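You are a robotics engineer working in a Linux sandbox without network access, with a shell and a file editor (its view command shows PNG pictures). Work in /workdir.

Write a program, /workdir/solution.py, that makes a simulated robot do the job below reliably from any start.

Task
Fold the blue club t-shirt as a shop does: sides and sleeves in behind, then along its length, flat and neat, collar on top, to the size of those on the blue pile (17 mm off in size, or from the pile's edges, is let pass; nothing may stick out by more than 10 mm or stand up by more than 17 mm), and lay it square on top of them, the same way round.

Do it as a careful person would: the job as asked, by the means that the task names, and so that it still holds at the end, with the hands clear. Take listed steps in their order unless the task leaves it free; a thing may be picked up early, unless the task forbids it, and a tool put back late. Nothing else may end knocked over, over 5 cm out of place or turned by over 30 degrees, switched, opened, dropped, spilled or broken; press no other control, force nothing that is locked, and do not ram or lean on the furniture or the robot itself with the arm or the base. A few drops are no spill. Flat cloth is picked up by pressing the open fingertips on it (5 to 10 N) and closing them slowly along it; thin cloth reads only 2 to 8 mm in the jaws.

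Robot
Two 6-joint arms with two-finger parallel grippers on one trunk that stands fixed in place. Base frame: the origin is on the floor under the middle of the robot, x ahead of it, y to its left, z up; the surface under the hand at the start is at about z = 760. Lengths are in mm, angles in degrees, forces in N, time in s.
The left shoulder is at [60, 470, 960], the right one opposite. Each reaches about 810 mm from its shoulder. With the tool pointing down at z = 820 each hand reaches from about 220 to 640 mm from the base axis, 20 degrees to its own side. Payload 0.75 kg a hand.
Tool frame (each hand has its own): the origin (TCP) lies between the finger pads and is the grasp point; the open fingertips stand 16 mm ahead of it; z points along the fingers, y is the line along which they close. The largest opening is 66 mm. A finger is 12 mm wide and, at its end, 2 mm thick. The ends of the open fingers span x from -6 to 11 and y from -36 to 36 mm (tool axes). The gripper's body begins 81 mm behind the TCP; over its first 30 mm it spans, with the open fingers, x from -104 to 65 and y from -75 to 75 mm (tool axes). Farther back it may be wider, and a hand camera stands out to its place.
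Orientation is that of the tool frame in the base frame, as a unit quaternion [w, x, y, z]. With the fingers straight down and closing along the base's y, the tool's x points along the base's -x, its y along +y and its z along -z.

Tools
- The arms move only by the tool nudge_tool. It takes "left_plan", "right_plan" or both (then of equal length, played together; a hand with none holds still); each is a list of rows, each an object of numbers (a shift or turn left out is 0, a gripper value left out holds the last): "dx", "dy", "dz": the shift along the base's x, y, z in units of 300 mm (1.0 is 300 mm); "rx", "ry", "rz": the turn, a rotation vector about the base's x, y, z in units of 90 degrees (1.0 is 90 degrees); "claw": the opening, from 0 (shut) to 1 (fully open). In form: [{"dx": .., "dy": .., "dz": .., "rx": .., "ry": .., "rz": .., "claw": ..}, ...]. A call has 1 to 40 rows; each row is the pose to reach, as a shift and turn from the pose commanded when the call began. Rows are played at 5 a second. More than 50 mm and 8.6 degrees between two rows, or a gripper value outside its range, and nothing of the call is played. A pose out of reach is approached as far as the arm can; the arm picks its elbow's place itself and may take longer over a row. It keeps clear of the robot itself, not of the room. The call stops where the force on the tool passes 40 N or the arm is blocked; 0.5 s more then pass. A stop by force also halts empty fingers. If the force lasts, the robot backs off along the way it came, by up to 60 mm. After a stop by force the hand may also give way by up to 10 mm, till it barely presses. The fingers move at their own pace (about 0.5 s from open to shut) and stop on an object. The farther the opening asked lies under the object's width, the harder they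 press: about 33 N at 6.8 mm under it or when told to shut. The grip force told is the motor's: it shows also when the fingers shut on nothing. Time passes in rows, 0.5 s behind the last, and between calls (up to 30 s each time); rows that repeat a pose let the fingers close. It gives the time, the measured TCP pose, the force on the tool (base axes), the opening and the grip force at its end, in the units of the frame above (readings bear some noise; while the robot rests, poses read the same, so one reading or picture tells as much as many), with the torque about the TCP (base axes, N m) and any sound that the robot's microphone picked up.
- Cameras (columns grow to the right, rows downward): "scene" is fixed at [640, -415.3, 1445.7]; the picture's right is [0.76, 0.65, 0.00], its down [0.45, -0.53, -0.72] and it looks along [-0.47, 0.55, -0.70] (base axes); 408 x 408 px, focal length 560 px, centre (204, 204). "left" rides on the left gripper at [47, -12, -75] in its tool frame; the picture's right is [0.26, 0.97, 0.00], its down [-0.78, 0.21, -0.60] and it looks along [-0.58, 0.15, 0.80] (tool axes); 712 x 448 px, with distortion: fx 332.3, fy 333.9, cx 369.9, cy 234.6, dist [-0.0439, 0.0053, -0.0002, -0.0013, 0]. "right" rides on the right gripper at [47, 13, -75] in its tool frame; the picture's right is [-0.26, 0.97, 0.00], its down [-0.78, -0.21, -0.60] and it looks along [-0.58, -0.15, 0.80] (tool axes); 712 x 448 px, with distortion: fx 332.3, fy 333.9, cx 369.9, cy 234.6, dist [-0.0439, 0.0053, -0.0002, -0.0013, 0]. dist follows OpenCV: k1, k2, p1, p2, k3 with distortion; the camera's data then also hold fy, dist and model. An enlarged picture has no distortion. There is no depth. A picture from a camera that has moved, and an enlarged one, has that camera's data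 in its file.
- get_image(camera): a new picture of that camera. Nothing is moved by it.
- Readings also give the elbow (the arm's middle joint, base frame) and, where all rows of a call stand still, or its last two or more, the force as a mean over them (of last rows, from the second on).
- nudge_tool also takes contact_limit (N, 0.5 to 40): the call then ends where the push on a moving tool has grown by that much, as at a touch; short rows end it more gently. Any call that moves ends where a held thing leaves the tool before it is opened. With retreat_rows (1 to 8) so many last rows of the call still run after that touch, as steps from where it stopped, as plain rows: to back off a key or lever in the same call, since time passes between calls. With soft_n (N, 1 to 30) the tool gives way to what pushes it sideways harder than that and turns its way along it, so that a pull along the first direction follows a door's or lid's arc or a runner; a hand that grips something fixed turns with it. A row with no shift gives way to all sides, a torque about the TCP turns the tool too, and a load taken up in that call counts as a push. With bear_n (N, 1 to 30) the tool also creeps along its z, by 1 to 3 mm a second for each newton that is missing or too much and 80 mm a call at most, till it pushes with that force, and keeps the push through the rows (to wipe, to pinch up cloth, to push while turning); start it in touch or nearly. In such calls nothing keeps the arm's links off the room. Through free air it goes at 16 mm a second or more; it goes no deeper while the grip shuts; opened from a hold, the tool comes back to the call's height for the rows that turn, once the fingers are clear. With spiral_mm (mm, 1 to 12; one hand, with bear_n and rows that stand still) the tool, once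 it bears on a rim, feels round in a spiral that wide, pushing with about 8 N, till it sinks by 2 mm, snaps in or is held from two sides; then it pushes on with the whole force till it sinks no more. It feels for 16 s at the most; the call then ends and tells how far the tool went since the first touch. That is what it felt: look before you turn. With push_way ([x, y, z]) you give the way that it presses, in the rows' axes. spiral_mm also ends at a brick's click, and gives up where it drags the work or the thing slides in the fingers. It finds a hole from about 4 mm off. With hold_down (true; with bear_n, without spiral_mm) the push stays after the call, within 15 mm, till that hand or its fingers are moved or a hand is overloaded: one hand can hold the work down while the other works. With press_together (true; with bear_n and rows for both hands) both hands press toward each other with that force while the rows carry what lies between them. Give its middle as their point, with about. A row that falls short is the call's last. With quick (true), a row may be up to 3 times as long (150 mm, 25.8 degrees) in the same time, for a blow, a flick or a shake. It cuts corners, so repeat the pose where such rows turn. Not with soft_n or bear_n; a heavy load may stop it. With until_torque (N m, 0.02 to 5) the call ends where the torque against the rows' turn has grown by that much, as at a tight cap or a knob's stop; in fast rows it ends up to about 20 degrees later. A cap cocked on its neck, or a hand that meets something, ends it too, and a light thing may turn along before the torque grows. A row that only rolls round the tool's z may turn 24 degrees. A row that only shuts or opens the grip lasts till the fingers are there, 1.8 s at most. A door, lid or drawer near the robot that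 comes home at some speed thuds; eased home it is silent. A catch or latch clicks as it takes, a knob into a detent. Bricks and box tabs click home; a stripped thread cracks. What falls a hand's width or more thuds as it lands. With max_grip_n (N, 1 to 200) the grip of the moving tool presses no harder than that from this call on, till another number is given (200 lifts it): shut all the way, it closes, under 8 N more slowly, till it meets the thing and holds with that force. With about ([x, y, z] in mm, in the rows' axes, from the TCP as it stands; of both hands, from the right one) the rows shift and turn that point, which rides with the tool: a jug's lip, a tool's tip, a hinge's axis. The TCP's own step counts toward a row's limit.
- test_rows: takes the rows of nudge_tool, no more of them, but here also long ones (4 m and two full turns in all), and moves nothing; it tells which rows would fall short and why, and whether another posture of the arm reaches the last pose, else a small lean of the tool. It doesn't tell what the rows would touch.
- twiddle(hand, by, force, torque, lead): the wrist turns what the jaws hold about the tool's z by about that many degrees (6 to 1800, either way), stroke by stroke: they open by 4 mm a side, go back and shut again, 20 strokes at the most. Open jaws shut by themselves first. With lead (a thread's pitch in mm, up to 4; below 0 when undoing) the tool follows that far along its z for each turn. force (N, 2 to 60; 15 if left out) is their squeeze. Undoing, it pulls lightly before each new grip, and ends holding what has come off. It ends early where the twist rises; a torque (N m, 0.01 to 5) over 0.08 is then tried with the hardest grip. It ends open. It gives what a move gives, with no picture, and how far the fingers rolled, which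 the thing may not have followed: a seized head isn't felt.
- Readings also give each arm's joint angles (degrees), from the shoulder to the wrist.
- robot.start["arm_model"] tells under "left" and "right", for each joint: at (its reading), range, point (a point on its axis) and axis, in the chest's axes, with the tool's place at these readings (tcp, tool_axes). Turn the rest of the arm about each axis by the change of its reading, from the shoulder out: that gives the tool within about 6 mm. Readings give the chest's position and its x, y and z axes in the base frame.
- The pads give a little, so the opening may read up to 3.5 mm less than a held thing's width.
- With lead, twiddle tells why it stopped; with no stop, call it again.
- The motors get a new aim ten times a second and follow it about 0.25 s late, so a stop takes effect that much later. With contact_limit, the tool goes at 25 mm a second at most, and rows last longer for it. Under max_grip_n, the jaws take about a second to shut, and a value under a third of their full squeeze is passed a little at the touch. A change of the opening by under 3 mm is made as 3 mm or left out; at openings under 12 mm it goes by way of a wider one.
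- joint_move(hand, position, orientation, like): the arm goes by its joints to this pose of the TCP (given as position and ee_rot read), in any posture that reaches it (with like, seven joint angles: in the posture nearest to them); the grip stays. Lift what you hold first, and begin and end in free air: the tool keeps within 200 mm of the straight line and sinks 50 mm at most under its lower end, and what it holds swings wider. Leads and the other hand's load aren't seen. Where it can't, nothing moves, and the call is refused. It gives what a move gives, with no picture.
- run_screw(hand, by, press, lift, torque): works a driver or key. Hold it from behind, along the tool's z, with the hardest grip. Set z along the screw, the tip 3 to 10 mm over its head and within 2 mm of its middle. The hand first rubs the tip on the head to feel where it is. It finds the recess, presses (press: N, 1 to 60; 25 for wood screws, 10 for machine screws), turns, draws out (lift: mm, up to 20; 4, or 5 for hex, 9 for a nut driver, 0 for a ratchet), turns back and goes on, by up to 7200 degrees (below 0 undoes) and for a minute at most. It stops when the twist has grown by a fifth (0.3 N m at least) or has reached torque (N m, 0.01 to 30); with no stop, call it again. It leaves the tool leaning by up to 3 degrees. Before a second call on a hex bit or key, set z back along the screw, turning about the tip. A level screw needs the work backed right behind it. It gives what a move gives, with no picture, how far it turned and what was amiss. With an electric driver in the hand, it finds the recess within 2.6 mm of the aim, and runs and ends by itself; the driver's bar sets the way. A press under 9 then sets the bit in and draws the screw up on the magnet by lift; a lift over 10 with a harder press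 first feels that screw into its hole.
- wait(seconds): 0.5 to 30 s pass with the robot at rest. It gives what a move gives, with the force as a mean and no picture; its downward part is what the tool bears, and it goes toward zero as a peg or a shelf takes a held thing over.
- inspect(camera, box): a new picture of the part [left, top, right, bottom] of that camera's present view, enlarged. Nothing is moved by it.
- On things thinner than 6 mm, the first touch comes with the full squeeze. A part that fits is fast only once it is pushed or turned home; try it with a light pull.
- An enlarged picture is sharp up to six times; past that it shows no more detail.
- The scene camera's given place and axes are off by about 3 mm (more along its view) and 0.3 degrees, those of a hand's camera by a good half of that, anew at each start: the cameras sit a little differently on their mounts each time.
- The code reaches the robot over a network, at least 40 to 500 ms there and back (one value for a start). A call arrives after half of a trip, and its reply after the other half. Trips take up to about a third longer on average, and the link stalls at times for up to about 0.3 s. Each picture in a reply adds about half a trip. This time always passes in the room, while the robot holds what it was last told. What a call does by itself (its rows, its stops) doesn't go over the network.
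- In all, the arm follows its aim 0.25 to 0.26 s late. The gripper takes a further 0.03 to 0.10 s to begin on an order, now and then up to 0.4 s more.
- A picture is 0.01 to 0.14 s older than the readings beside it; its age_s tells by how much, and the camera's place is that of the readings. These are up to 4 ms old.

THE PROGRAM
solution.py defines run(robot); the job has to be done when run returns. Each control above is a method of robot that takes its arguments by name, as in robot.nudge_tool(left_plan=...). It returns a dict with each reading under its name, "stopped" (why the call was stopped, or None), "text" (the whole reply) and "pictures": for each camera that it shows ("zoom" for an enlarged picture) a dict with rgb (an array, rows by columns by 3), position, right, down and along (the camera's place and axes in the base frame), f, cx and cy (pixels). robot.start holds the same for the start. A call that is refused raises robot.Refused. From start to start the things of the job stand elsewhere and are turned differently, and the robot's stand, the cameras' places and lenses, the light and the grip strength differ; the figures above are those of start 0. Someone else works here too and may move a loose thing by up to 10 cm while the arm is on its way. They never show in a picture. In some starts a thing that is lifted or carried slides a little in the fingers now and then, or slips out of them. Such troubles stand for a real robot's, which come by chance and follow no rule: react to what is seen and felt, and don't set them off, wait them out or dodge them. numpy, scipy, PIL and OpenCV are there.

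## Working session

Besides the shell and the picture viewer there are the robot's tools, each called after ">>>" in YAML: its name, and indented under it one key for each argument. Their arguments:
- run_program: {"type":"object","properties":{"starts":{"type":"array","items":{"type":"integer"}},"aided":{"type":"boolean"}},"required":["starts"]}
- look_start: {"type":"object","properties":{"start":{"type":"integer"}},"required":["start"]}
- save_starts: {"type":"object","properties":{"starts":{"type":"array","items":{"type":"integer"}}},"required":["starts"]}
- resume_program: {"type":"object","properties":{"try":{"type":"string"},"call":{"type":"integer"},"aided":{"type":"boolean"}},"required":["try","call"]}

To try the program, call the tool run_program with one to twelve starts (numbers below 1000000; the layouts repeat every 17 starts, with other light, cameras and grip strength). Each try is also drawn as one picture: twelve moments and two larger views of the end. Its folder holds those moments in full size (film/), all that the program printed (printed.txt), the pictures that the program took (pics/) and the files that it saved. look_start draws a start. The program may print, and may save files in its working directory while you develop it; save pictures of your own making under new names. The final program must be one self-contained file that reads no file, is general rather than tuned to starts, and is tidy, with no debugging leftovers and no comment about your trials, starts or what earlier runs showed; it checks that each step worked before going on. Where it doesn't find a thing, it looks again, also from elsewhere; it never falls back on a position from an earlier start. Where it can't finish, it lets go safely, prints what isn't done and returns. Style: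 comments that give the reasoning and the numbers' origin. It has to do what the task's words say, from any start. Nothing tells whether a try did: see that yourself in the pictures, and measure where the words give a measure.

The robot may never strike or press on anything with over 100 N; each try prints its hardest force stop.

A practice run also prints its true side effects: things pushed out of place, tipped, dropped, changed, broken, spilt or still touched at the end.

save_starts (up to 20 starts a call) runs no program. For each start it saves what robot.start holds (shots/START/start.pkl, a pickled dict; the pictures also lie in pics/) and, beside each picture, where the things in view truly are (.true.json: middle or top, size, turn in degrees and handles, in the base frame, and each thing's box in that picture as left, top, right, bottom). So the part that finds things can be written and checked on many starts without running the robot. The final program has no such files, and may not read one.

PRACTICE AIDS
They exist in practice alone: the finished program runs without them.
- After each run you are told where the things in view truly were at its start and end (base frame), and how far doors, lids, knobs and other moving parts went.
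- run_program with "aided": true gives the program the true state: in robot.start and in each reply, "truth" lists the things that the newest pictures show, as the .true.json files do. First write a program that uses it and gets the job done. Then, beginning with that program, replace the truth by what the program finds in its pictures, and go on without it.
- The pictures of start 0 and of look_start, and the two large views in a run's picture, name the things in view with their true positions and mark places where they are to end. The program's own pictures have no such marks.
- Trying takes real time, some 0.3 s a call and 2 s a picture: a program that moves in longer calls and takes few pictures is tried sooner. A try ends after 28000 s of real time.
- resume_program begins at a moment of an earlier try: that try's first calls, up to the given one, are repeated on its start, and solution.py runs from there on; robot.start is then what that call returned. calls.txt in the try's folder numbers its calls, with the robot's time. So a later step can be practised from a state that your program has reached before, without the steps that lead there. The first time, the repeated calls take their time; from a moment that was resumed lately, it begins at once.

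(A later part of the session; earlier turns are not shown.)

View /workdir/v/m.png

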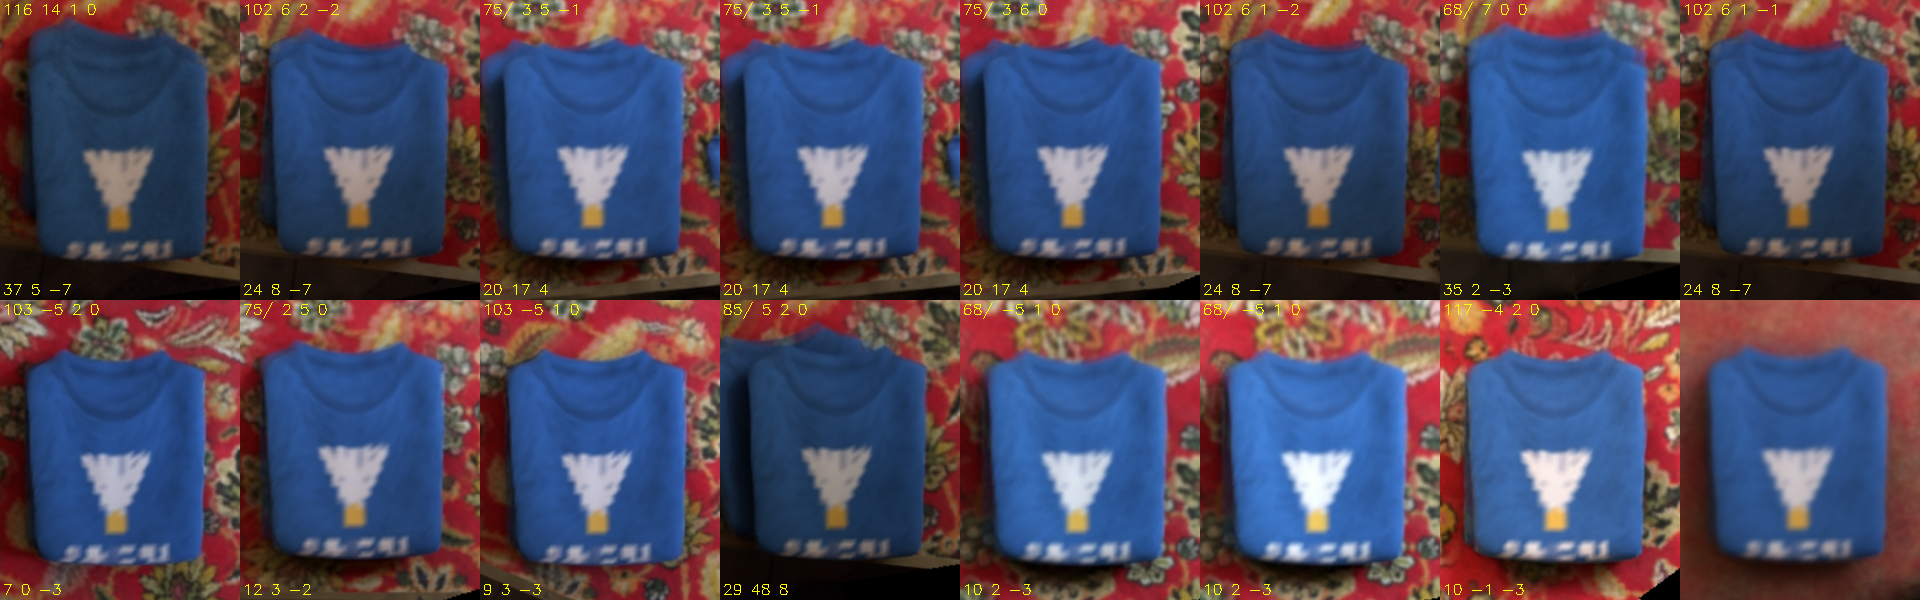

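```bash
cd /workdir; wc -l src/*.py; cat mk.sh; cat src/a_head.py src/b_view.py
```

```text
    70 src/a_head.py
   241 src/b_view.py
   413 src/c_arm.py
   318 src/d_sight.py
    67 src/dbg.py
   217 src/e_cloth.py
   302 src/f_fold.py
   156 src/g_pile.py
   176 src/h_stack.py
  1960 total
#!/bin/bash
# ./mk.sh [exp]: practice program (library + debugging aids + experiment);  ./mk.sh final: the clean program
cd /workdir
if [ "$1" = final ]; then cat src/[a-z]_*.py | grep -v '#D$' > solution.py
else cat src/[a-z]_*.py src/dbg.py xlib.py ${1:-exp.py} > solution.py; fi
python3 -c "import ast;ast.parse(open('/workdir/solution.py').read())"; date
import re
from contextlib import suppress

import numpy as np
import cv2
from scipy import ndimage
from scipy.optimize import least_squares
from scipy.spatial.transform import Rotation

HANDS = ("left", "right")
TABLE_Z = 760.0
UP = np.array([0.0, 0.0, 1.0])


def unit(v):
    v = np.asarray(v, float)
    return v / max(np.linalg.norm(v), 1e-9)


def norm(v):
    return float(np.linalg.norm(v))


def rot(vector):
    """Rotation matrix of a rotation vector in radians."""
    return cv2.Rodrigues(np.asarray(vector, float))[0]


def rotvec(matrix):
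    return Rotation.from_matrix(matrix).as_rotvec()


def at(xy, height=0.0):
    """The point so far above the table."""
    return np.array([xy[0], xy[1], TABLE_Z + height])


def across(v):
    """A plane vector turned a quarter turn to the left."""
    return np.array([-v[1], v[0]])


def heading(degrees):
    return np.array([np.cos(np.radians(degrees)), np.sin(np.radians(degrees))])


def bearing(v):
    return float(np.degrees(np.arctan2(v[1], v[0])))


def wrap(degrees):
    return (degrees + 180.0) % 360.0 - 180.0


def first(options):
    """The first of the options that is there; None if none is."""
    return next(filter(None, options), None)


def disc(radius):
    return cv2.getStructuringElement(cv2.MORPH_ELLIPSE, (2 * radius + 1,) * 2)


def grow(mask, radius):
    return cv2.dilate(mask.astype(np.uint8), disc(radius)) > 0


def shrink(mask, radius):
    return cv2.erode(mask.astype(np.uint8), disc(radius)) > 0


# ---------------------------------------------------------------- pictures

# Top views are drawn on one grid over the table: rows run along x, columns along y.
CELL = 1.5
GRID_ORIGIN = np.array([150.0, -810.0])
GRID_SHAPE = (520, 1000)

# Outlines of the fingers in the left camera, as tangents (right, down); the right
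# camera is its mirror image. They are drawn a little wide, as the mounts vary.
OPEN_FINGERS = (
    [(-1.3, -0.27), (-0.30, -0.335), (-0.30, -0.21), (-0.90, 0.78), (-1.3, 0.78)],
    [(0.325, -0.175), (0.262, -0.07), (0.435, 0.78), (1.3, 0.78), (1.3, 0.30), (0.87, 0.13)],
)
SHUT_FINGERS = (
    [(0.01, -0.26), (-0.30, -0.13), (-0.52, -0.16), (-0.67, -0.07), (-0.79, 0.20), (-0.80, 0.38),
     (-1.1, 0.78), (1.0, 0.78), (0.91, 0.35), (0.82, 0.13), (0.46, 0.05)],
)


def to_cells(xy):
    """Table coordinates to (column, row) of the grid."""
    return ((np.asarray(xy, float)[..., :2] - GRID_ORIGIN) / CELL)[..., ::-1]


def from_cells(cells):
    return np.asarray(cells, float)[..., ::-1] * CELL + GRID_ORIGIN


GRID_XY = from_cells(np.dstack(np.meshgrid(np.arange(GRID_SHAPE[1]),
                                           np.arange(GRID_SHAPE[0])))).astype(np.float32)


def blueness(rgb):
    """How much of a pixel's colour is blue over red, -1 to 1, whatever its brightness."""
    rgb = rgb.astype(np.float32)
    return (rgb[..., 2] - rgb[..., 0]) / (rgb[..., 2] + rgb[..., 0] + 16.0)


class View:
    """One picture with its camera; place and axes are corrected once it has been located."""

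    def __init__(self, picture, camera, opening=None):
        self.camera = camera
        self.rgb = np.asarray(picture["rgb"])
        self.told_place = np.array(picture["position"], float)
        axes = np.array([picture["right"], picture["down"], picture["along"]], float).T
        self.told_axes = Rotation.from_matrix(axes).as_matrix()
        self.place, self.axes = self.told_place.copy(), self.told_axes.copy()
        self.focal = np.array([picture["f"], picture.get("fy", picture["f"])], float)
        self.centre = np.array([picture["cx"], picture["cy"]], float)
        self.dist = np.array(picture.get("dist", np.zeros(5)), float)
        self.located = False
        self.clear = np.ones(self.rgb.shape[:2], np.uint8)
        if opening is not None:
            for outline in OPEN_FINGERS if opening > 60 else SHUT_FINGERS + OPEN_FINGERS * (opening > 12):
                outline = np.array(outline) * (1 if camera == "left" else -1, 1)
                cv2.fillPoly(self.clear, [np.int32(np.round(self.pixels(outline)))], 0)

    def pixels(self, tangents):
        x, y = tangents[..., 0], tangents[..., 1]
        k1, k2, p1, p2, k3 = self.dist.astype(x.dtype)
        r2 = np.minimum(x * x + y * y, 3.0)
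        gain = 1 + r2 * (k1 + r2 * (k2 + r2 * k3))
        u = x * gain + 2 * p1 * x * y + p2 * (r2 + 2 * x * x)
        v = y * gain + 2 * p2 * x * y + p1 * (r2 + 2 * y * y)
        return np.stack([u, v], -1) * self.focal.astype(x.dtype) + self.centre.astype(x.dtype)

    def tangents(self, points):
        """Directions of base-frame points in the camera; points behind it land far outside."""
        points = np.asarray(points)
        local = (points - self.place.astype(points.dtype)) @ self.axes.astype(points.dtype)
        return np.where(local[..., 2:] > 5, local[..., :2] / np.maximum(local[..., 2:], 5), 3)

    def project(self, points):
        return self.pixels(self.tangents(points))

    def rays(self, pixels):
        matrix = np.array([[self.focal[0], 0, self.centre[0]], [0, self.focal[1], self.centre[1]], [0, 0, 1]])
        flat = cv2.undistortPoints(np.asarray(pixels, float).reshape(-1, 1, 2), matrix, self.dist)[:, 0]
        return np.c_[flat, np.ones(len(flat))] @ self.axes.T

    def on_plane(self, pixels, height=0.0):
        rays = self.rays(pixels)
        return (self.place + rays * ((TABLE_Z + height - self.place[2]) / rays[:, 2:]))[:, :2]

    def from_above(self, height=0.0):
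        """The picture redrawn on the grid: colours, what is seen, and mm per pixel there."""
        points = np.dstack([GRID_XY, np.full(GRID_SHAPE, TABLE_Z + height, np.float32)])
        uv = np.ascontiguousarray(self.project(points), np.float32)
        colours = cv2.remap(self.rgb, uv, None, cv2.INTER_LINEAR)
        seen = cv2.remap(self.clear * 255, uv, None, cv2.INTER_LINEAR) > 250
        offset = points - self.place.astype(np.float32)
        reach = np.linalg.norm(offset, axis=2)
        depth = np.maximum(offset @ self.axes[:, 2].astype(np.float32), 1)
        coarse = np.sqrt(depth ** 3 / max(self.place[2] - TABLE_Z - height, 1)) / self.focal[0]
        return colours, seen & (reach < 4 * (self.place[2] - TABLE_Z)), coarse.astype(np.float32)

    def pattern(self):
        """The table cover's pattern from above, free of the lighting, and where it shows."""
        colours, seen, coarse = self.from_above()
        smooth = cv2.GaussianBlur(colours, (0, 0), 1.0)
        blue = shrink(blueness(smooth) > 0.15, 3)
        lit = cv2.blur(smooth.max(2), (9, 9)) > 14
        seen = shrink(seen & lit & ~grow(blue, 7), 1) & (coarse < 4.5)
        weight = seen.astype(np.float32)
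        green = np.log(smooth[..., 1].astype(np.float32) + 12)
        mean = cv2.GaussianBlur(green * weight, (0, 0), 6) / (cv2.GaussianBlur(weight, (0, 0), 6) + 1e-6)
        return (green - mean) * weight, seen, coarse


def match_patches(pattern, seen, reference, known, search, half=14, most=110):
    """Pairs of table points that show the same piece of pattern in two top views."""
    size = (2 * half + 1,) * 2
    whole = cv2.blur(seen.astype(np.float32), size) > 0.97
    whole &= cv2.blur(pattern * pattern, size) > 0.08 ** 2
    whole &= cv2.blur(known.astype(np.float32), size) > 0.8
    margin = half + search
    whole[:margin] = whole[-margin - 1:] = whole[:, :margin] = whole[:, -margin - 1:] = False
    stride = max(6, int(np.sqrt(whole.sum() / most)))
    pairs = []
    for row, col in np.argwhere(whole[::stride, ::stride]) * stride:
        patch = pattern[row - half:row + half + 1, col - half:col + half + 1]
        area = reference[row - margin:row + margin + 1, col - margin:col + margin + 1]
        score = cv2.matchTemplate(area, patch, cv2.TM_CCOEFF_NORMED)
        _, best, _, (u, v) = cv2.minMaxLoc(score)
        if best < 0.55 or not (0 < u < 2 * search and 0 < v < 2 * search):
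            continue
        du = (score[v, u + 1] - score[v, u - 1]) / (2 * (2 * best - score[v, u + 1] - score[v, u - 1]) + 1e-9)
        dv = (score[v + 1, u] - score[v - 1, u]) / (2 * (2 * best - score[v + 1, u] - score[v - 1, u]) + 1e-9)
        pairs.append([(col, row), (col + u + du - search, row + v + dv - search)])
    return from_cells(np.array(pairs, float).reshape(-1, 2, 2))


def consistent(pairs, tolerance):
    """The pairs that one mapping between two views of a plane explains."""
    if len(pairs) < 8:
        return pairs[:0]
    _, good = cv2.findHomography(pairs[:, 0], pairs[:, 1], cv2.RANSAC, tolerance)
    good = np.zeros(len(pairs), bool) if good is None else good[:, 0] > 0
    return pairs[good] if good.sum() >= max(8, 0.3 * len(pairs)) else pairs[:0]


def local_rays(view, xy):
    return (np.c_[xy, np.full(len(xy), TABLE_Z)] - view.place) @ view.axes


def hit_table(place, axes, rays):
    rays = rays @ axes.T
    return place[:2] + rays[:, :2] * ((TABLE_Z - place[2]) / rays[:, 2:])


class TableMap:
    """The pattern of the table cover as a map, on which every later picture is located.

    The arms' readings are degrees off, which is centimetres on the table; the
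    pattern gives a camera's place to about a millimetre.
    """

    def __init__(self, views):
        for search, tolerance in ((40, 5.0), (10, 2.5), (4, 1.5)):
            links = self.adjust(views, search, tolerance)
        self.sum = np.zeros(GRID_SHAPE, np.float32)
        self.weight = np.zeros(GRID_SHAPE, np.float32)
        for view, count in zip(views, links):
            view.located = count >= 25
            if view.located:
                self.add(view)

    @staticmethod
    def adjust(views, search, tolerance):
        """Move all cameras till their pictures agree; the told poses are weak anchors."""
        tops = [view.pattern() for view in views]
        ties, links = [], np.zeros(len(views), int)
        for i in range(len(views)):
            for j in range(i):
                pairs = consistent(match_patches(*tops[i][:2], *tops[j][:2], search, most=50), tolerance)
                if len(pairs):
                    ties.append((i, j, local_rays(views[i], pairs[:, 0]), local_rays(views[j], pairs[:, 1])))
                    links[[i, j]] += len(pairs)
        # Errors of the told poses as the robot's description gives them (mm, radians).
        slack = np.array([[3] * 3 + [0.005] * 3 if v.camera == "scene" else [7] * 3 + [0.07] * 3 for v in views])

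        now = np.array([np.r_[v.place - v.told_place, rotvec(v.axes @ v.told_axes.T)] for v in views])

        def poses(x):
            moves = now + x.reshape(-1, 6) * slack
            return [(v.told_place + d[:3], rot(d[3:]) @ v.told_axes) for v, d in zip(views, moves)]

        def misfit(x):
            cameras = poses(x)
            gaps = [(hit_table(*cameras[i], a) - hit_table(*cameras[j], b)).ravel() for i, j, a, b in ties]
            return np.concatenate([gap / np.sqrt(1 + np.abs(gap)) for gap in gaps] + [x + (now / slack).ravel()])

        for view, pose in zip(views, poses(least_squares(misfit, np.zeros(now.size), max_nfev=15).x)):
            view.place, view.axes = pose
        return links

    def add(self, view, only_new=False):
        pattern, seen, coarse = view.pattern()
        weight = seen / np.maximum(coarse, 1.0) ** 4
        if only_new:
            weight[self.weight > 0] *= 0.05
        self.sum += pattern * weight
        self.weight += weight

    def locate(self, view, search=30):
        """Correct a view's pose by the map; it keeps its predicted pose if too little pattern shows."""
        reference = self.sum / (self.weight + 1e-9)
        place, axes = view.place, view.axes
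        slack = np.array([6.0] * 3 + [0.03] * 3)
        for reach, tolerance in ((search, 4.0), (5, 1.5)):
            pattern, seen, _ = view.pattern()
            pairs = consistent(match_patches(pattern, seen, reference, self.weight > 0, reach), tolerance)
            if len(pairs) < 12:
                view.place, view.axes = place, axes
                return False
            rays = local_rays(view, pairs[:, 0])

            def misfit(x):
                d = x * slack
                return np.r_[(hit_table(place + d[:3], rot(d[3:]) @ axes, rays) - pairs[:, 1]).ravel(), x]

            fit = least_squares(misfit, np.zeros(6))
            view.place, view.axes = place + (fit.x * slack)[:3], rot((fit.x * slack)[3:]) @ axes
        view.located = True
        return True


def top_view(views, height=0.0):
    """One picture from above, each spot taken from the views that show it best."""
    total = np.zeros(GRID_SHAPE + (3,), np.float32)
    weights = np.zeros(GRID_SHAPE, np.float32)
    for view in views:
        colours, seen, coarse = view.from_above(height)
        inward = np.minimum(cv2.distanceTransform(seen.astype(np.uint8), cv2.DIST_L2, 3) / 15, 1)
        weight = inward ** 2 / np.maximum(coarse, 0.7) ** 6
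        total += colours * weight[..., None]
        weights += weight
    return (total / (weights[..., None] + 1e-12)).astype(np.uint8), weights > 0
```

```bash
cd /workdir; cat src/c_arm.py
```

```text
# ---------------------------------------------------------------- arms

TIP = np.array([2.5, 0.0, 16.0])   # middle of the fingertips in the tool frame
JAWS = 66.0
# From the fingertips, in tool axes: the gripper's cross-shaped body; with it the open fingers and the wrist.
BODY = np.array([(x, side * y, z) for x, y in ((-106, 40), (-25, 75), (25, 75), (63, 40))
                 for side in (1, -1) for z in (-97.0, -135.0)])
HAND = np.vstack([BODY, [(x, y, 0) for x in (-9, 9) for y in (-36, 36)],
                  [(*heading(angle) * 52, -250) for angle in range(0, 360, 45)]])
WAYS = np.array([unit(np.r_[heading(angle), slope]) for angle in range(0, 360, 10) for slope in (-1, -0.4, 0, 0.4, 1)])
APART = 14.0      # the least gap between the hands; each may be some millimetres from where it is thought to be
MOST_TURN = 138.0   # of a hand from the way that its arm points; the wrist ends at 175, and leaning uses up some
# Friction holds the three big joints still while their aim is within this much of them.
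PLAY = np.radians([0.27, 0.62, 0.55])
UPPER_ARM_KINK = 11.3   # the line shoulder-elbow leans this much more than the shoulder joint reads


def tool_axes(facing, lean=0.0):
    """Fingers level on the table; the tool leans by `lean` degrees, its tips toward `facing`.

    The hand camera looks toward `facing` too, and the fingers close across it.
    """
    angles = np.stack(np.broadcast_arrays(facing, np.negative(lean)), -1)
    return Rotation.from_euler("ZY", angles, degrees=True).as_matrix() * (-1, 1, -1)


def tipped(axes, way, degrees):
    """Tool axes leaned so much, with the tips toward `way`."""
    turns = np.multiply.outer(np.radians(degrees), np.r_[-across(heading(way)), 0])
    return Rotation.from_rotvec(turns).as_matrix() @ axes


def gaps(left_tip, left_axes, right_tip, right_axes):
    """The gap between the hands for each pair from two stacks of tool axes, by the plane that parts them best."""
    left, right = (WAYS @ (tip[:, None] + axes @ HAND.T) for tip, axes in ((left_tip, left_axes), (right_tip, right_axes)))
    return (right.min(2) - left.max(2)[:, None]).max(2)


class Pose:
    """Where the fingertips truly are to be, with the tool's axes and the opening in mm."""

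    def __init__(self, tip, axes, opening=None):
        self.tip, self.axes, self.opening = np.array(tip, float), axes, opening

    def shifted(self, by, opening=None):
        return Pose(self.tip + by, self.axes, opening)

    def facing(self):
        """The way that the hand faces, in degrees, with its lean taken out."""
        return bearing(-self.axes[:2, 0] - across(self.axes[:2, 1]))

    def lean(self):
        """By how many degrees the fingers lean toward the way that the hand faces."""
        return bearing((-self.axes[2, 2], self.axes[:2, 2] @ heading(self.facing())))

    def steps_to(self, other, step, turn):
        angle = np.degrees(norm(rotvec(other.axes @ self.axes.T)))
        return int(np.ceil(max(1, norm(other.tip - self.tip) / step, angle / turn)))

    def toward(self, other, share):
        turn = rot(rotvec(other.axes @ self.axes.T) * share)
        opening = other.opening
        if opening is not None and self.opening is not None:
            opening = self.opening + (opening - self.opening) * share
        return Pose(self.tip + (other.tip - self.tip) * share, turn @ self.axes, opening)


class Arm:
    """One arm's geometry, and the gap between its readings and the truth."""

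    def __init__(self, name, start):
        self.name = name
        model = start["arm_model"][name]
        points = np.array(model["point"]) + start["chest position"]
        self.shoulder = points[1]
        self.upper, self.fore = norm(points[3] - points[1]), norm(points[5] - points[3])
        self.hand = norm(np.array(model["tcp"]) + start["chest position"] - points[5])
        self.most_shoulder, self.most_bend = model["range"][1][1], model["range"][5][1]
        self.sightings = []
        self.moves = 0
        self.unsure = False                    # of the aim, after a move that has fallen short
        self.pile = None                       # the frame of the one thing that stands in the way
        self.read(start)
        self.aim = Pose(self.tcp, self.axes)   # the robot's aim, as a reading
        self.strain = np.zeros(3)              # where in its play each big joint rests
        self.offset = np.zeros(6)              # the usual gap from reading to aim, play apart
        self.rest = np.zeros(6)                # that gap after the last move

    def read(self, reply):
        w, x, y, z = reply[self.name + "_ee_rot"]
        self.tcp = np.array(reply[self.name + "_position"], float)
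        self.axes = Rotation.from_quat([x, y, z, w]).as_matrix()
        self.opening = reply[self.name + "_grip_width"]
        self.joints = reply[self.name + "_joint angles"]

    def jacobian(self, tcp, axes):
        """How the tool moves and turns with each of the six joints, elbow up."""
        wrist = tcp - axes[:, 2] * self.hand
        out = unit(wrist - self.shoulder)
        span = min(norm(wrist - self.shoulder), self.upper + self.fore - 0.1)
        pitch = unit([-out[1], out[0], 0.0])
        along = (self.upper ** 2 - self.fore ** 2 + span ** 2) / (2 * span)
        elbow = self.shoulder + out * along + np.cross(out, pitch) * np.sqrt(self.upper ** 2 - along ** 2)
        forearm = unit(wrist - elbow)
        bend = np.cross(forearm, axes[:, 2])
        bend = unit(bend * np.sign(bend @ pitch + 0.3 * norm(bend)) + 0.05 * pitch)
        points = np.array([self.shoulder, self.shoulder, elbow, wrist, wrist, wrist])
        directions = np.array([UP, pitch, pitch, forearm, bend, axes[:, 2]])
        return np.vstack([np.cross(directions, tcp - points).T, directions.T])

    def aims_for(self, readings, offset):
        """Aims that bring the tool to these readings: each joint is led on by its play."""
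        aims, last = [], self.tcp - self.axes[:, 2] * self.hand
        for pose in readings:
            jacobian = self.jacobian(pose.tip, pose.axes)[:, :3]
            wrist = pose.tip - pose.axes[:, 2] * self.hand
            levers = jacobian[:3] + np.cross(jacobian[3:].T, wrist - pose.tip).T
            turns = np.linalg.solve(levers.T @ levers + 10.0 ** 2 * np.eye(3), levers.T @ (wrist - last))
            moving = np.abs(turns) * np.linalg.norm(levers, axis=0) > 0.7
            self.strain = np.where(moving, PLAY * np.sign(turns), self.strain)
            lead = jacobian @ self.strain + offset
            aims.append(Pose(pose.tip + lead[:3], rot(lead[3:]) @ pose.axes, pose.opening))
            last = wrist
        return aims

    def likely_aim(self, stopped):
        """The robot's aim after a move that has ended early; a stop puts it back at the tool."""
        lead = (self.jacobian(self.tcp, self.axes)[:, :3] @ self.strain + self.offset) * (not stopped)
        return Pose(self.tcp + lead[:3], rot(lead[3:]) @ self.axes)

    def arrived(self, aim, offset, trust):
        """Learn from where a move has ended."""
        self.moves += 1
        self.aim = aim
        jacobian = self.jacobian(self.tcp, self.axes)
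        gap = np.r_[aim.tip - self.tcp, rotvec(aim.axes @ self.axes.T)]
        self.offset = self.offset + trust * (gap - jacobian[:, :3] @ self.strain - self.offset)
        self.strain = np.clip(np.linalg.lstsq(jacobian, gap - offset, rcond=None)[0][:3], -PLAY, PLAY)
        self.rest = gap - jacobian[:, :3] @ self.strain

    def carried(self, pose, shift):
        """The pose shifted a little by the big joints alone, so that the wrist's play stays out of it."""
        jacobian = self.jacobian(self.tcp, self.axes)[:, :3]
        levers = jacobian[:3] + np.cross(jacobian[3:].T, self.axes @ TIP).T
        turns = np.linalg.solve(levers.T @ levers + 30.0 ** 2 * np.eye(3), levers.T @ shift)
        return Pose(pose.tip + levers @ turns, rot(jacobian[3:] @ turns) @ pose.axes)

    def note(self, view):
        """Learn from a located picture how far the tool is from its reading."""
        turn = view.axes @ view.told_axes.T
        shift = view.place + turn @ (self.tcp - view.told_place) - self.tcp
        scale = np.array([2.0] * 3 + [0.012] * 3)   # how well a picture tells it (mm, radians)
        rows = self.jacobian(self.tcp, self.axes) / scale[:, None]
        self.sightings.append((self.tcp, self.moves, rows.T @ rows, rows.T @ (np.r_[shift, rotvec(turn)] / scale)))

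    def error(self, tcp, axes):
        """Shift and turn from reading to truth, as joint offsets fitted to near and recent sightings."""
        if not self.sightings:
            return np.zeros(6)
        places, moves, normals, sides = map(np.array, zip(*self.sightings[-40:]))
        weights = (0.5 + np.linalg.norm(places - tcp, axis=1) / 100 + 0.3 * np.minimum(self.moves - moves, 3)) ** -2
        offsets = np.linalg.solve(np.eye(6) / 0.04 ** 2 + np.tensordot(weights, normals, 1), weights @ sides)
        return self.jacobian(tcp, axes) @ offsets

    def truth_of(self, tcp, axes, opening=None):
        error = self.error(tcp, axes)
        axes = rot(error[3:]) @ axes
        return Pose(tcp + error[:3] + axes @ TIP, axes, opening)

    def reading_for(self, pose):
        """The reading at which the tool truly has this pose."""
        tcp = pose.tip - pose.axes @ TIP
        error = self.error(tcp, pose.axes)
        error = self.error(tcp - error[:3], rot(-error[3:]) @ pose.axes)
        return tcp - error[:3], rot(-error[3:]) @ pose.axes

    def spare(self, tip, axes):
        """Degrees (or mm of clearance) left to the nearest limit, for a stack of tool axes."""
        error = self.error(tip - axes[0] @ TIP, axes[0])
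        told_tcp, told_axes = tip - error[:3] - axes @ TIP, rot(-error[3:]) @ axes   # the robot's limits go by its readings
        pointing = told_axes[:, :, 2]
        wrist = told_tcp - pointing * self.hand - self.shoulder
        span, radius = np.linalg.norm(wrist, axis=1), np.linalg.norm(wrist[:, :2], axis=1)
        cosine = (self.upper ** 2 - self.fore ** 2 + span ** 2) / (2 * span * self.upper)
        upper = np.arctan2(radius, wrist[:, 2]) - np.arccos(np.minimum(cosine, 1))
        elbow = self.upper * np.c_[wrist[:, :2] * (np.sin(upper) / radius)[:, None], np.cos(upper)]
        forearm = (wrist - elbow) / self.fore
        pitch = np.c_[-wrist[:, 1], wrist[:, 0], 0 * radius] / radius[:, None]
        ahead, aside, under = (np.sum(pointing * axis, 1) for axis in (forearm, pitch, np.cross(pitch, forearm)))
        bend, roll = np.degrees([np.arctan2(np.hypot(aside, under), ahead), np.arctan2(np.abs(aside), under)])
        hinge, fingers = np.cross(forearm, pointing), told_axes[:, :, 1]
        twist = np.degrees(np.arctan2(np.sum(fingers * np.cross(hinge, pointing), 1), np.sum(fingers * hinge, 1)))
        body = tip + np.swapaxes(axes @ BODY.T, 1, 2)
        if self.pile is not None:
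            over = np.abs(self.pile.local(body)) < (PILE_LENGTH / 2 + 25, PILE_WIDTH / 2 + 25)
            body[..., 2] -= PILE_TOP * over.all(2)
        clearance = body[..., 2].min(1) - TABLE_Z
        # The arms stand on a bench: the back of the gripper must stay ahead of x = 185 or over z = 868, as test_rows tells.
        back = told_tcp[:, None] + np.swapaxes(told_axes @ (BODY[1::2] + TIP).T, 1, 2)
        bench = np.maximum(back[..., 0] - 185, back[..., 2] - 868).min(1)
        # Kept in hand: 14 mm of stretch, 1.5 degrees at the shoulder, 6 at the wrist and 8 mm under the
        # gripper's body. Near the straight wrist, or bent upward from it, the forearm would roll over.
        return np.min([(self.upper + self.fore - 14 - span) / 5, self.most_bend - 9 - bend, 169 - np.abs(twist), clearance - 8,
                       self.most_shoulder - 1.5 - np.degrees(upper) + UPPER_ARM_KINK, bend - 20, 95 - roll, bench / 3], 0)

    def leaned(self, pose):
        """The pose, leaned in the arm's plane no more than the arm needs to reach it, and what is then spare."""
        axes = tipped(pose.axes, bearing(pose.tip - self.shoulder), sorted(range(-60, 110), key=abs))
        spare = self.spare(pose.tip, axes)
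        best = np.argmax(np.minimum(spare, 0))
        return Pose(pose.tip, axes[best], pose.opening), spare[best]

    def within_reach(self, pose):
        """The pose with the lean that it needs; if no lean will do, it is drawn in toward the shoulder."""
        inward = np.r_[unit((self.shoulder - pose.tip)[:2]), 0.0]
        for short in range(0, 300, 3):
            near, spare = self.leaned(pose.shifted(inward * short, pose.opening))
            if spare >= 0:
                break
        return near

    def upright(self, tip, opening=None, turn=0.0):
        """Fingers down at `tip`, turned so much from the way that the arm points."""
        return Pose(tip, tool_axes(bearing(tip - self.shoulder) + turn), opening)

    def gaze(self, point, turn, lean, distance):
        """A pose from which the left camera sees `point` between the open fingers, with about this turn, lean and distance."""
        changes = np.mgrid[-45:46:15, -16:41:4, -120:1:30].reshape(3, -1).T
        for turned, leaned, far in changes[np.argsort(np.linalg.norm(changes * (0.4, 1, 0.15), axis=1))] + (turn, lean, distance):
            axes = tool_axes(bearing(point - self.shoulder) + turned, leaned)
            tip = point - axes @ (np.array([44.5, -12, -91]) + far * np.array([-0.44, 0.08, 0.894]))
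            if abs(turned) <= MOST_TURN and self.spare(tip, axes[None])[0] >= 0:
                return Pose(tip, axes, JAWS)
        raise Trouble("the left camera can't be brought over that place")

    def halfway(self, first, second):
        """The pose between two others. The wrist can't roll round by the back, so it takes the long way."""
        middle = first.toward(second, 0.5)
        turns = [wrap(pose.facing() - bearing(pose.tip - self.shoulder)) for pose in (first, second)]
        return self.upright(middle.tip, middle.opening, np.mean(turns)) if np.ptp(turns) > 130 else middle

    def stances(self, tip, ridge, turns):
        """The best ways to stand at `tip` with both fingertips level, for a ridge of cloth that runs along
        `ridge`, the hand's turn being between the two `turns`: their faults, and their tool axes."""
        straight = bearing(tip - self.shoulder)
        turn, lean = np.mgrid[0:360:5, -52:53:4].reshape(2, -1)
        turn = wrap(turn + ridge - straight)
        axes = tool_axes(straight + turn, lean)
        fault = (wrap(2 * (straight + turn - ridge)) / 2) ** 2 + 0.1 * lean ** 2 + 0.005 * turn ** 2
        fault[(self.spare(tip, axes) < 0.5) | (turn < turns[0]) | (turn > turns[1])] = np.inf
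        best = np.argsort(fault)[:300]
        return fault[best], axes[best]


class Trouble(Exception):
    """A step has not worked; what lies on the table has to be looked at afresh."""


class Rig:
    """Both arms and their cameras."""

    def __init__(self, robot):
        self.robot = robot
        self.arms = {hand: Arm(hand, robot.start) for hand in HANDS}
        self.map = None
        self.clock = 0.0

    def pose(self, hand):
        """Where the hand truly is."""
        arm = self.arms[hand]
        return arm.truth_of(arm.tcp, arm.axes, arm.opening)

    def send(self, rows, **options):
        """One call of the arms' tool; the rows are aims, for each hand."""
        arguments = {}
        for hand in rows[0]:
            start = self.arms[hand].aim
            arguments[hand + "_plan"] = plan = []
            for pose in (row[hand] for row in rows):
                values = np.r_[(pose.tip - start.tip) / 300, rotvec(pose.axes @ start.axes.T) / (np.pi / 2)]
                plan.append(dict(zip(("dx", "dy", "dz", "rx", "ry", "rz"), map(float, values))))
                if pose.opening is not None:
                    plan[-1]["claw"] = float(np.clip(pose.opening / JAWS, 0, 1))
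        return self.call(self.robot.nudge_tool, **arguments, **options)

    def call(self, tool, **arguments):
        try:
            reply = tool(**arguments)
        except self.robot.Refused as refusal:
            raise Trouble("a move was refused: %s" % refusal)
        self.clock = reply["clock"]
        for arm in self.arms.values():
            arm.read(reply)
        return reply

    def swing(self, hand, pose):
        """Go by the joints, into the usual posture: the way out for a wrist that has wound up against an end."""
        arm = self.arms[hand]
        x, y, z, w = map(float, Rotation.from_matrix(pose.axes).as_quat())
        straight = bearing(pose.tip - arm.shoulder)
        self.call(self.robot.joint_move, hand=hand, position=(pose.tip - pose.axes @ TIP).tolist(), orientation=[w, x, y, z],
                  like=[-straight, 15, 0, 70, 0, 95, wrap(pose.facing() - straight)])
        arm.aim, arm.unsure = arm.likely_aim(False), True

    def play(self, plans, fine=False, **options):
        """Play rows of true poses, as many for each hand. Fine moves go on from the last one's error."""
        arms = {hand: self.arms[hand] for hand in plans}
        wanted = [{hand: Pose(*arms[hand].reading_for(pose), pose.opening) for hand, pose in zip(plans, poses)}
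                  for poses in zip(*plans.values())]
        while wanted:
            offsets = {hand: arm.rest if fine else arm.offset for hand, arm in arms.items()}
            aims = [arm.aims_for([row[hand] for row in wanted], offsets[hand]) for hand, arm in arms.items()]
            rows, served, last = [], [], {hand: arm.aim for hand, arm in arms.items()}
            for index, poses in enumerate(zip(*aims)):   # no step may pass 50 mm or 8.6 degrees
                row = dict(zip(arms, poses))
                parts = max(last[hand].steps_to(row[hand], 49.5, 8.5) for hand in arms)
                rows += [{hand: last[hand].toward(row[hand], (i + 1) / parts) for hand in arms} for i in range(parts)]
                served += [index] * (parts - 1) + [index + 1]
                last = row
            reply = self.send(rows[:40], **options)
            # A row that falls short is the call's last; that hand's aim is then as far as it has got.
            short = dict(re.findall(r"(left|right) hand out of reach[^:]*: row (\d+)", reply["text"]))
            end = min([len(rows), 40] + [int(row) for row in short.values()]) - 1
            done = max(served[end], served[end - 1] * (end > 0) + bool(short))
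            for hand, arm in arms.items():
                aim = Pose(rows[end][hand].tip, rows[end][hand].axes)
                if reply["stopped"] or hand in short or norm(aim.tip - arm.tcp - offsets[hand][:3]) > 40:
                    aim = arm.likely_aim(reply["stopped"])
                # Only a free arm tells its usual error, and the first moves tell most.
                free = arm.opening > 20 and not fine and done == len(wanted)
                trust = 1.0 if arm.unsure and not (short or reply["stopped"]) else max(0.25, 1 / (1.3 + arm.moves)) * free
                arm.arrived(aim, offsets[hand], trust)
                arm.unsure = hand in short or arm.unsure and bool(short)
            if reply["stopped"]:
                raise Trouble("a move was stopped: %s" % reply["stopped"])
            goal, wanted = wanted[done - 1], wanted[done:]
            if done and any(norm(goal[hand].tip - arm.tcp) > 45 for hand, arm in arms.items()):
                raise Trouble("an arm has fallen short")

    def reachable(self, poses, linked):
        """The poses as the arms can take them. Linked hands hold one cloth: where one falls short, both give way."""
        for _ in range(3):
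            near = {hand: self.arms[hand].within_reach(pose) for hand, pose in poses.items()}
            short = max((near[hand].tip - poses[hand].tip for hand in poses), key=norm)
            if not linked or norm(short) < 1:
                break
            poses = {hand: pose.shifted(short, pose.opening) for hand, pose in poses.items()}
        if len(near) == 2:   # where the hands come close, the left one leans out of the way
            left, right = near["left"], near["right"]
            axes = tipped(left.axes, bearing(right.tip - left.tip), np.arange(0, 60, 2.0))
            room = np.minimum(gaps(left.tip, axes, right.tip, right.axes[None])[:, 0], APART)
            room[1:] += 5 * np.minimum(self.arms["left"].spare(left.tip, axes)[1:], 0)
            near["left"] = Pose(left.tip, axes[np.argmax(room)], left.opening)
            if room.max() < APART - 6: print('DBG close', room.max(), left.tip, right.tip)  #D
        return near

    def stances(self, grips):
        """Level poses for one hand or both, clear of each other; `grips` holds what Arm.stances takes."""
        faults, axes = zip(*(self.arms[hand].stances(*grip) for hand, grip in grips.items()))
        tips, fault = [grip[0] for grip in grips.values()], faults[0]
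        if len(grips) == 2:
            fault = np.where(gaps(tips[0], axes[0], tips[1], axes[1]) < APART, np.inf, np.add.outer(*faults))
        if np.isinf(fault.min()):
            return None
        best = np.unravel_index(np.argmin(fault), fault.shape)
        return {hand: Pose(tip, stack[i]) for hand, tip, stack, i in zip(grips, tips, axes, best)}

    def go(self, *waypoints, step=42.0, turn=7.5, stay=0, linked=False, fine=False):
        """Lead the hands through waypoints (each a pose for every hand), leaning them as reach demands."""
        last, rows = {hand: self.pose(hand) for hand in waypoints[0]}, []
        for poses in waypoints:
            poses = self.reachable(poses, linked)
            middle = {hand: self.arms[hand].halfway(last[hand], poses[hand]) for hand in poses}
            count = max(middle[hand].steps_to(poses[hand], step / 2, turn / 2) for hand in poses)
            for share in np.linspace(0, 2, count + 1)[1:]:
                ends = (last, middle, share) if share < 1 else (middle, poses, share - 1)
                rows.append(self.reachable({h: ends[0][h].toward(ends[1][h], ends[2]) for h in poses}, linked))
            last = poses
        self.play({hand: [row[hand] for row in rows + rows[-1:] * stay] for hand in last}, fine)

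    def settle(self, tips, tolerance=2.0, tries=2):
        """Friction leaves the fingertips some millimetres off: move on by what is missing."""
        for _ in range(tries):
            plans = {}
            for hand, tip in tips.items():
                now = self.pose(hand)
                if norm(tip - now.tip) > tolerance:
                    plans[hand] = [self.arms[hand].carried(now, (tip - now.tip) * share) for share in (0.6, 1.0)]
            if not plans:
                break
            self.play(plans, fine=True)

    def grip(self, openings, **options):
        """Move the fingers alone."""
        self.send([{hand: self.arms[hand].aim.shifted(0, opening) for hand, opening in openings.items()}], **options)

    def view(self, hand, picture):
        """A hand camera's picture, with its pose as far as the arm's errors are known."""
        arm = self.arms[hand]
        view = View(picture, hand, arm.opening)
        error = arm.error(arm.tcp, arm.axes)
        turn = rot(error[3:])
        view.place = arm.tcp + error[:3] + turn @ (view.told_place - arm.tcp)
        view.axes = turn @ view.told_axes
        return view

    def look(self, hand):
        view = self.view(hand, self.robot.get_image(camera=hand)["pictures"][hand])
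        if self.map is not None and self.map.locate(view):
            self.arms[hand].note(view)
        return view
```

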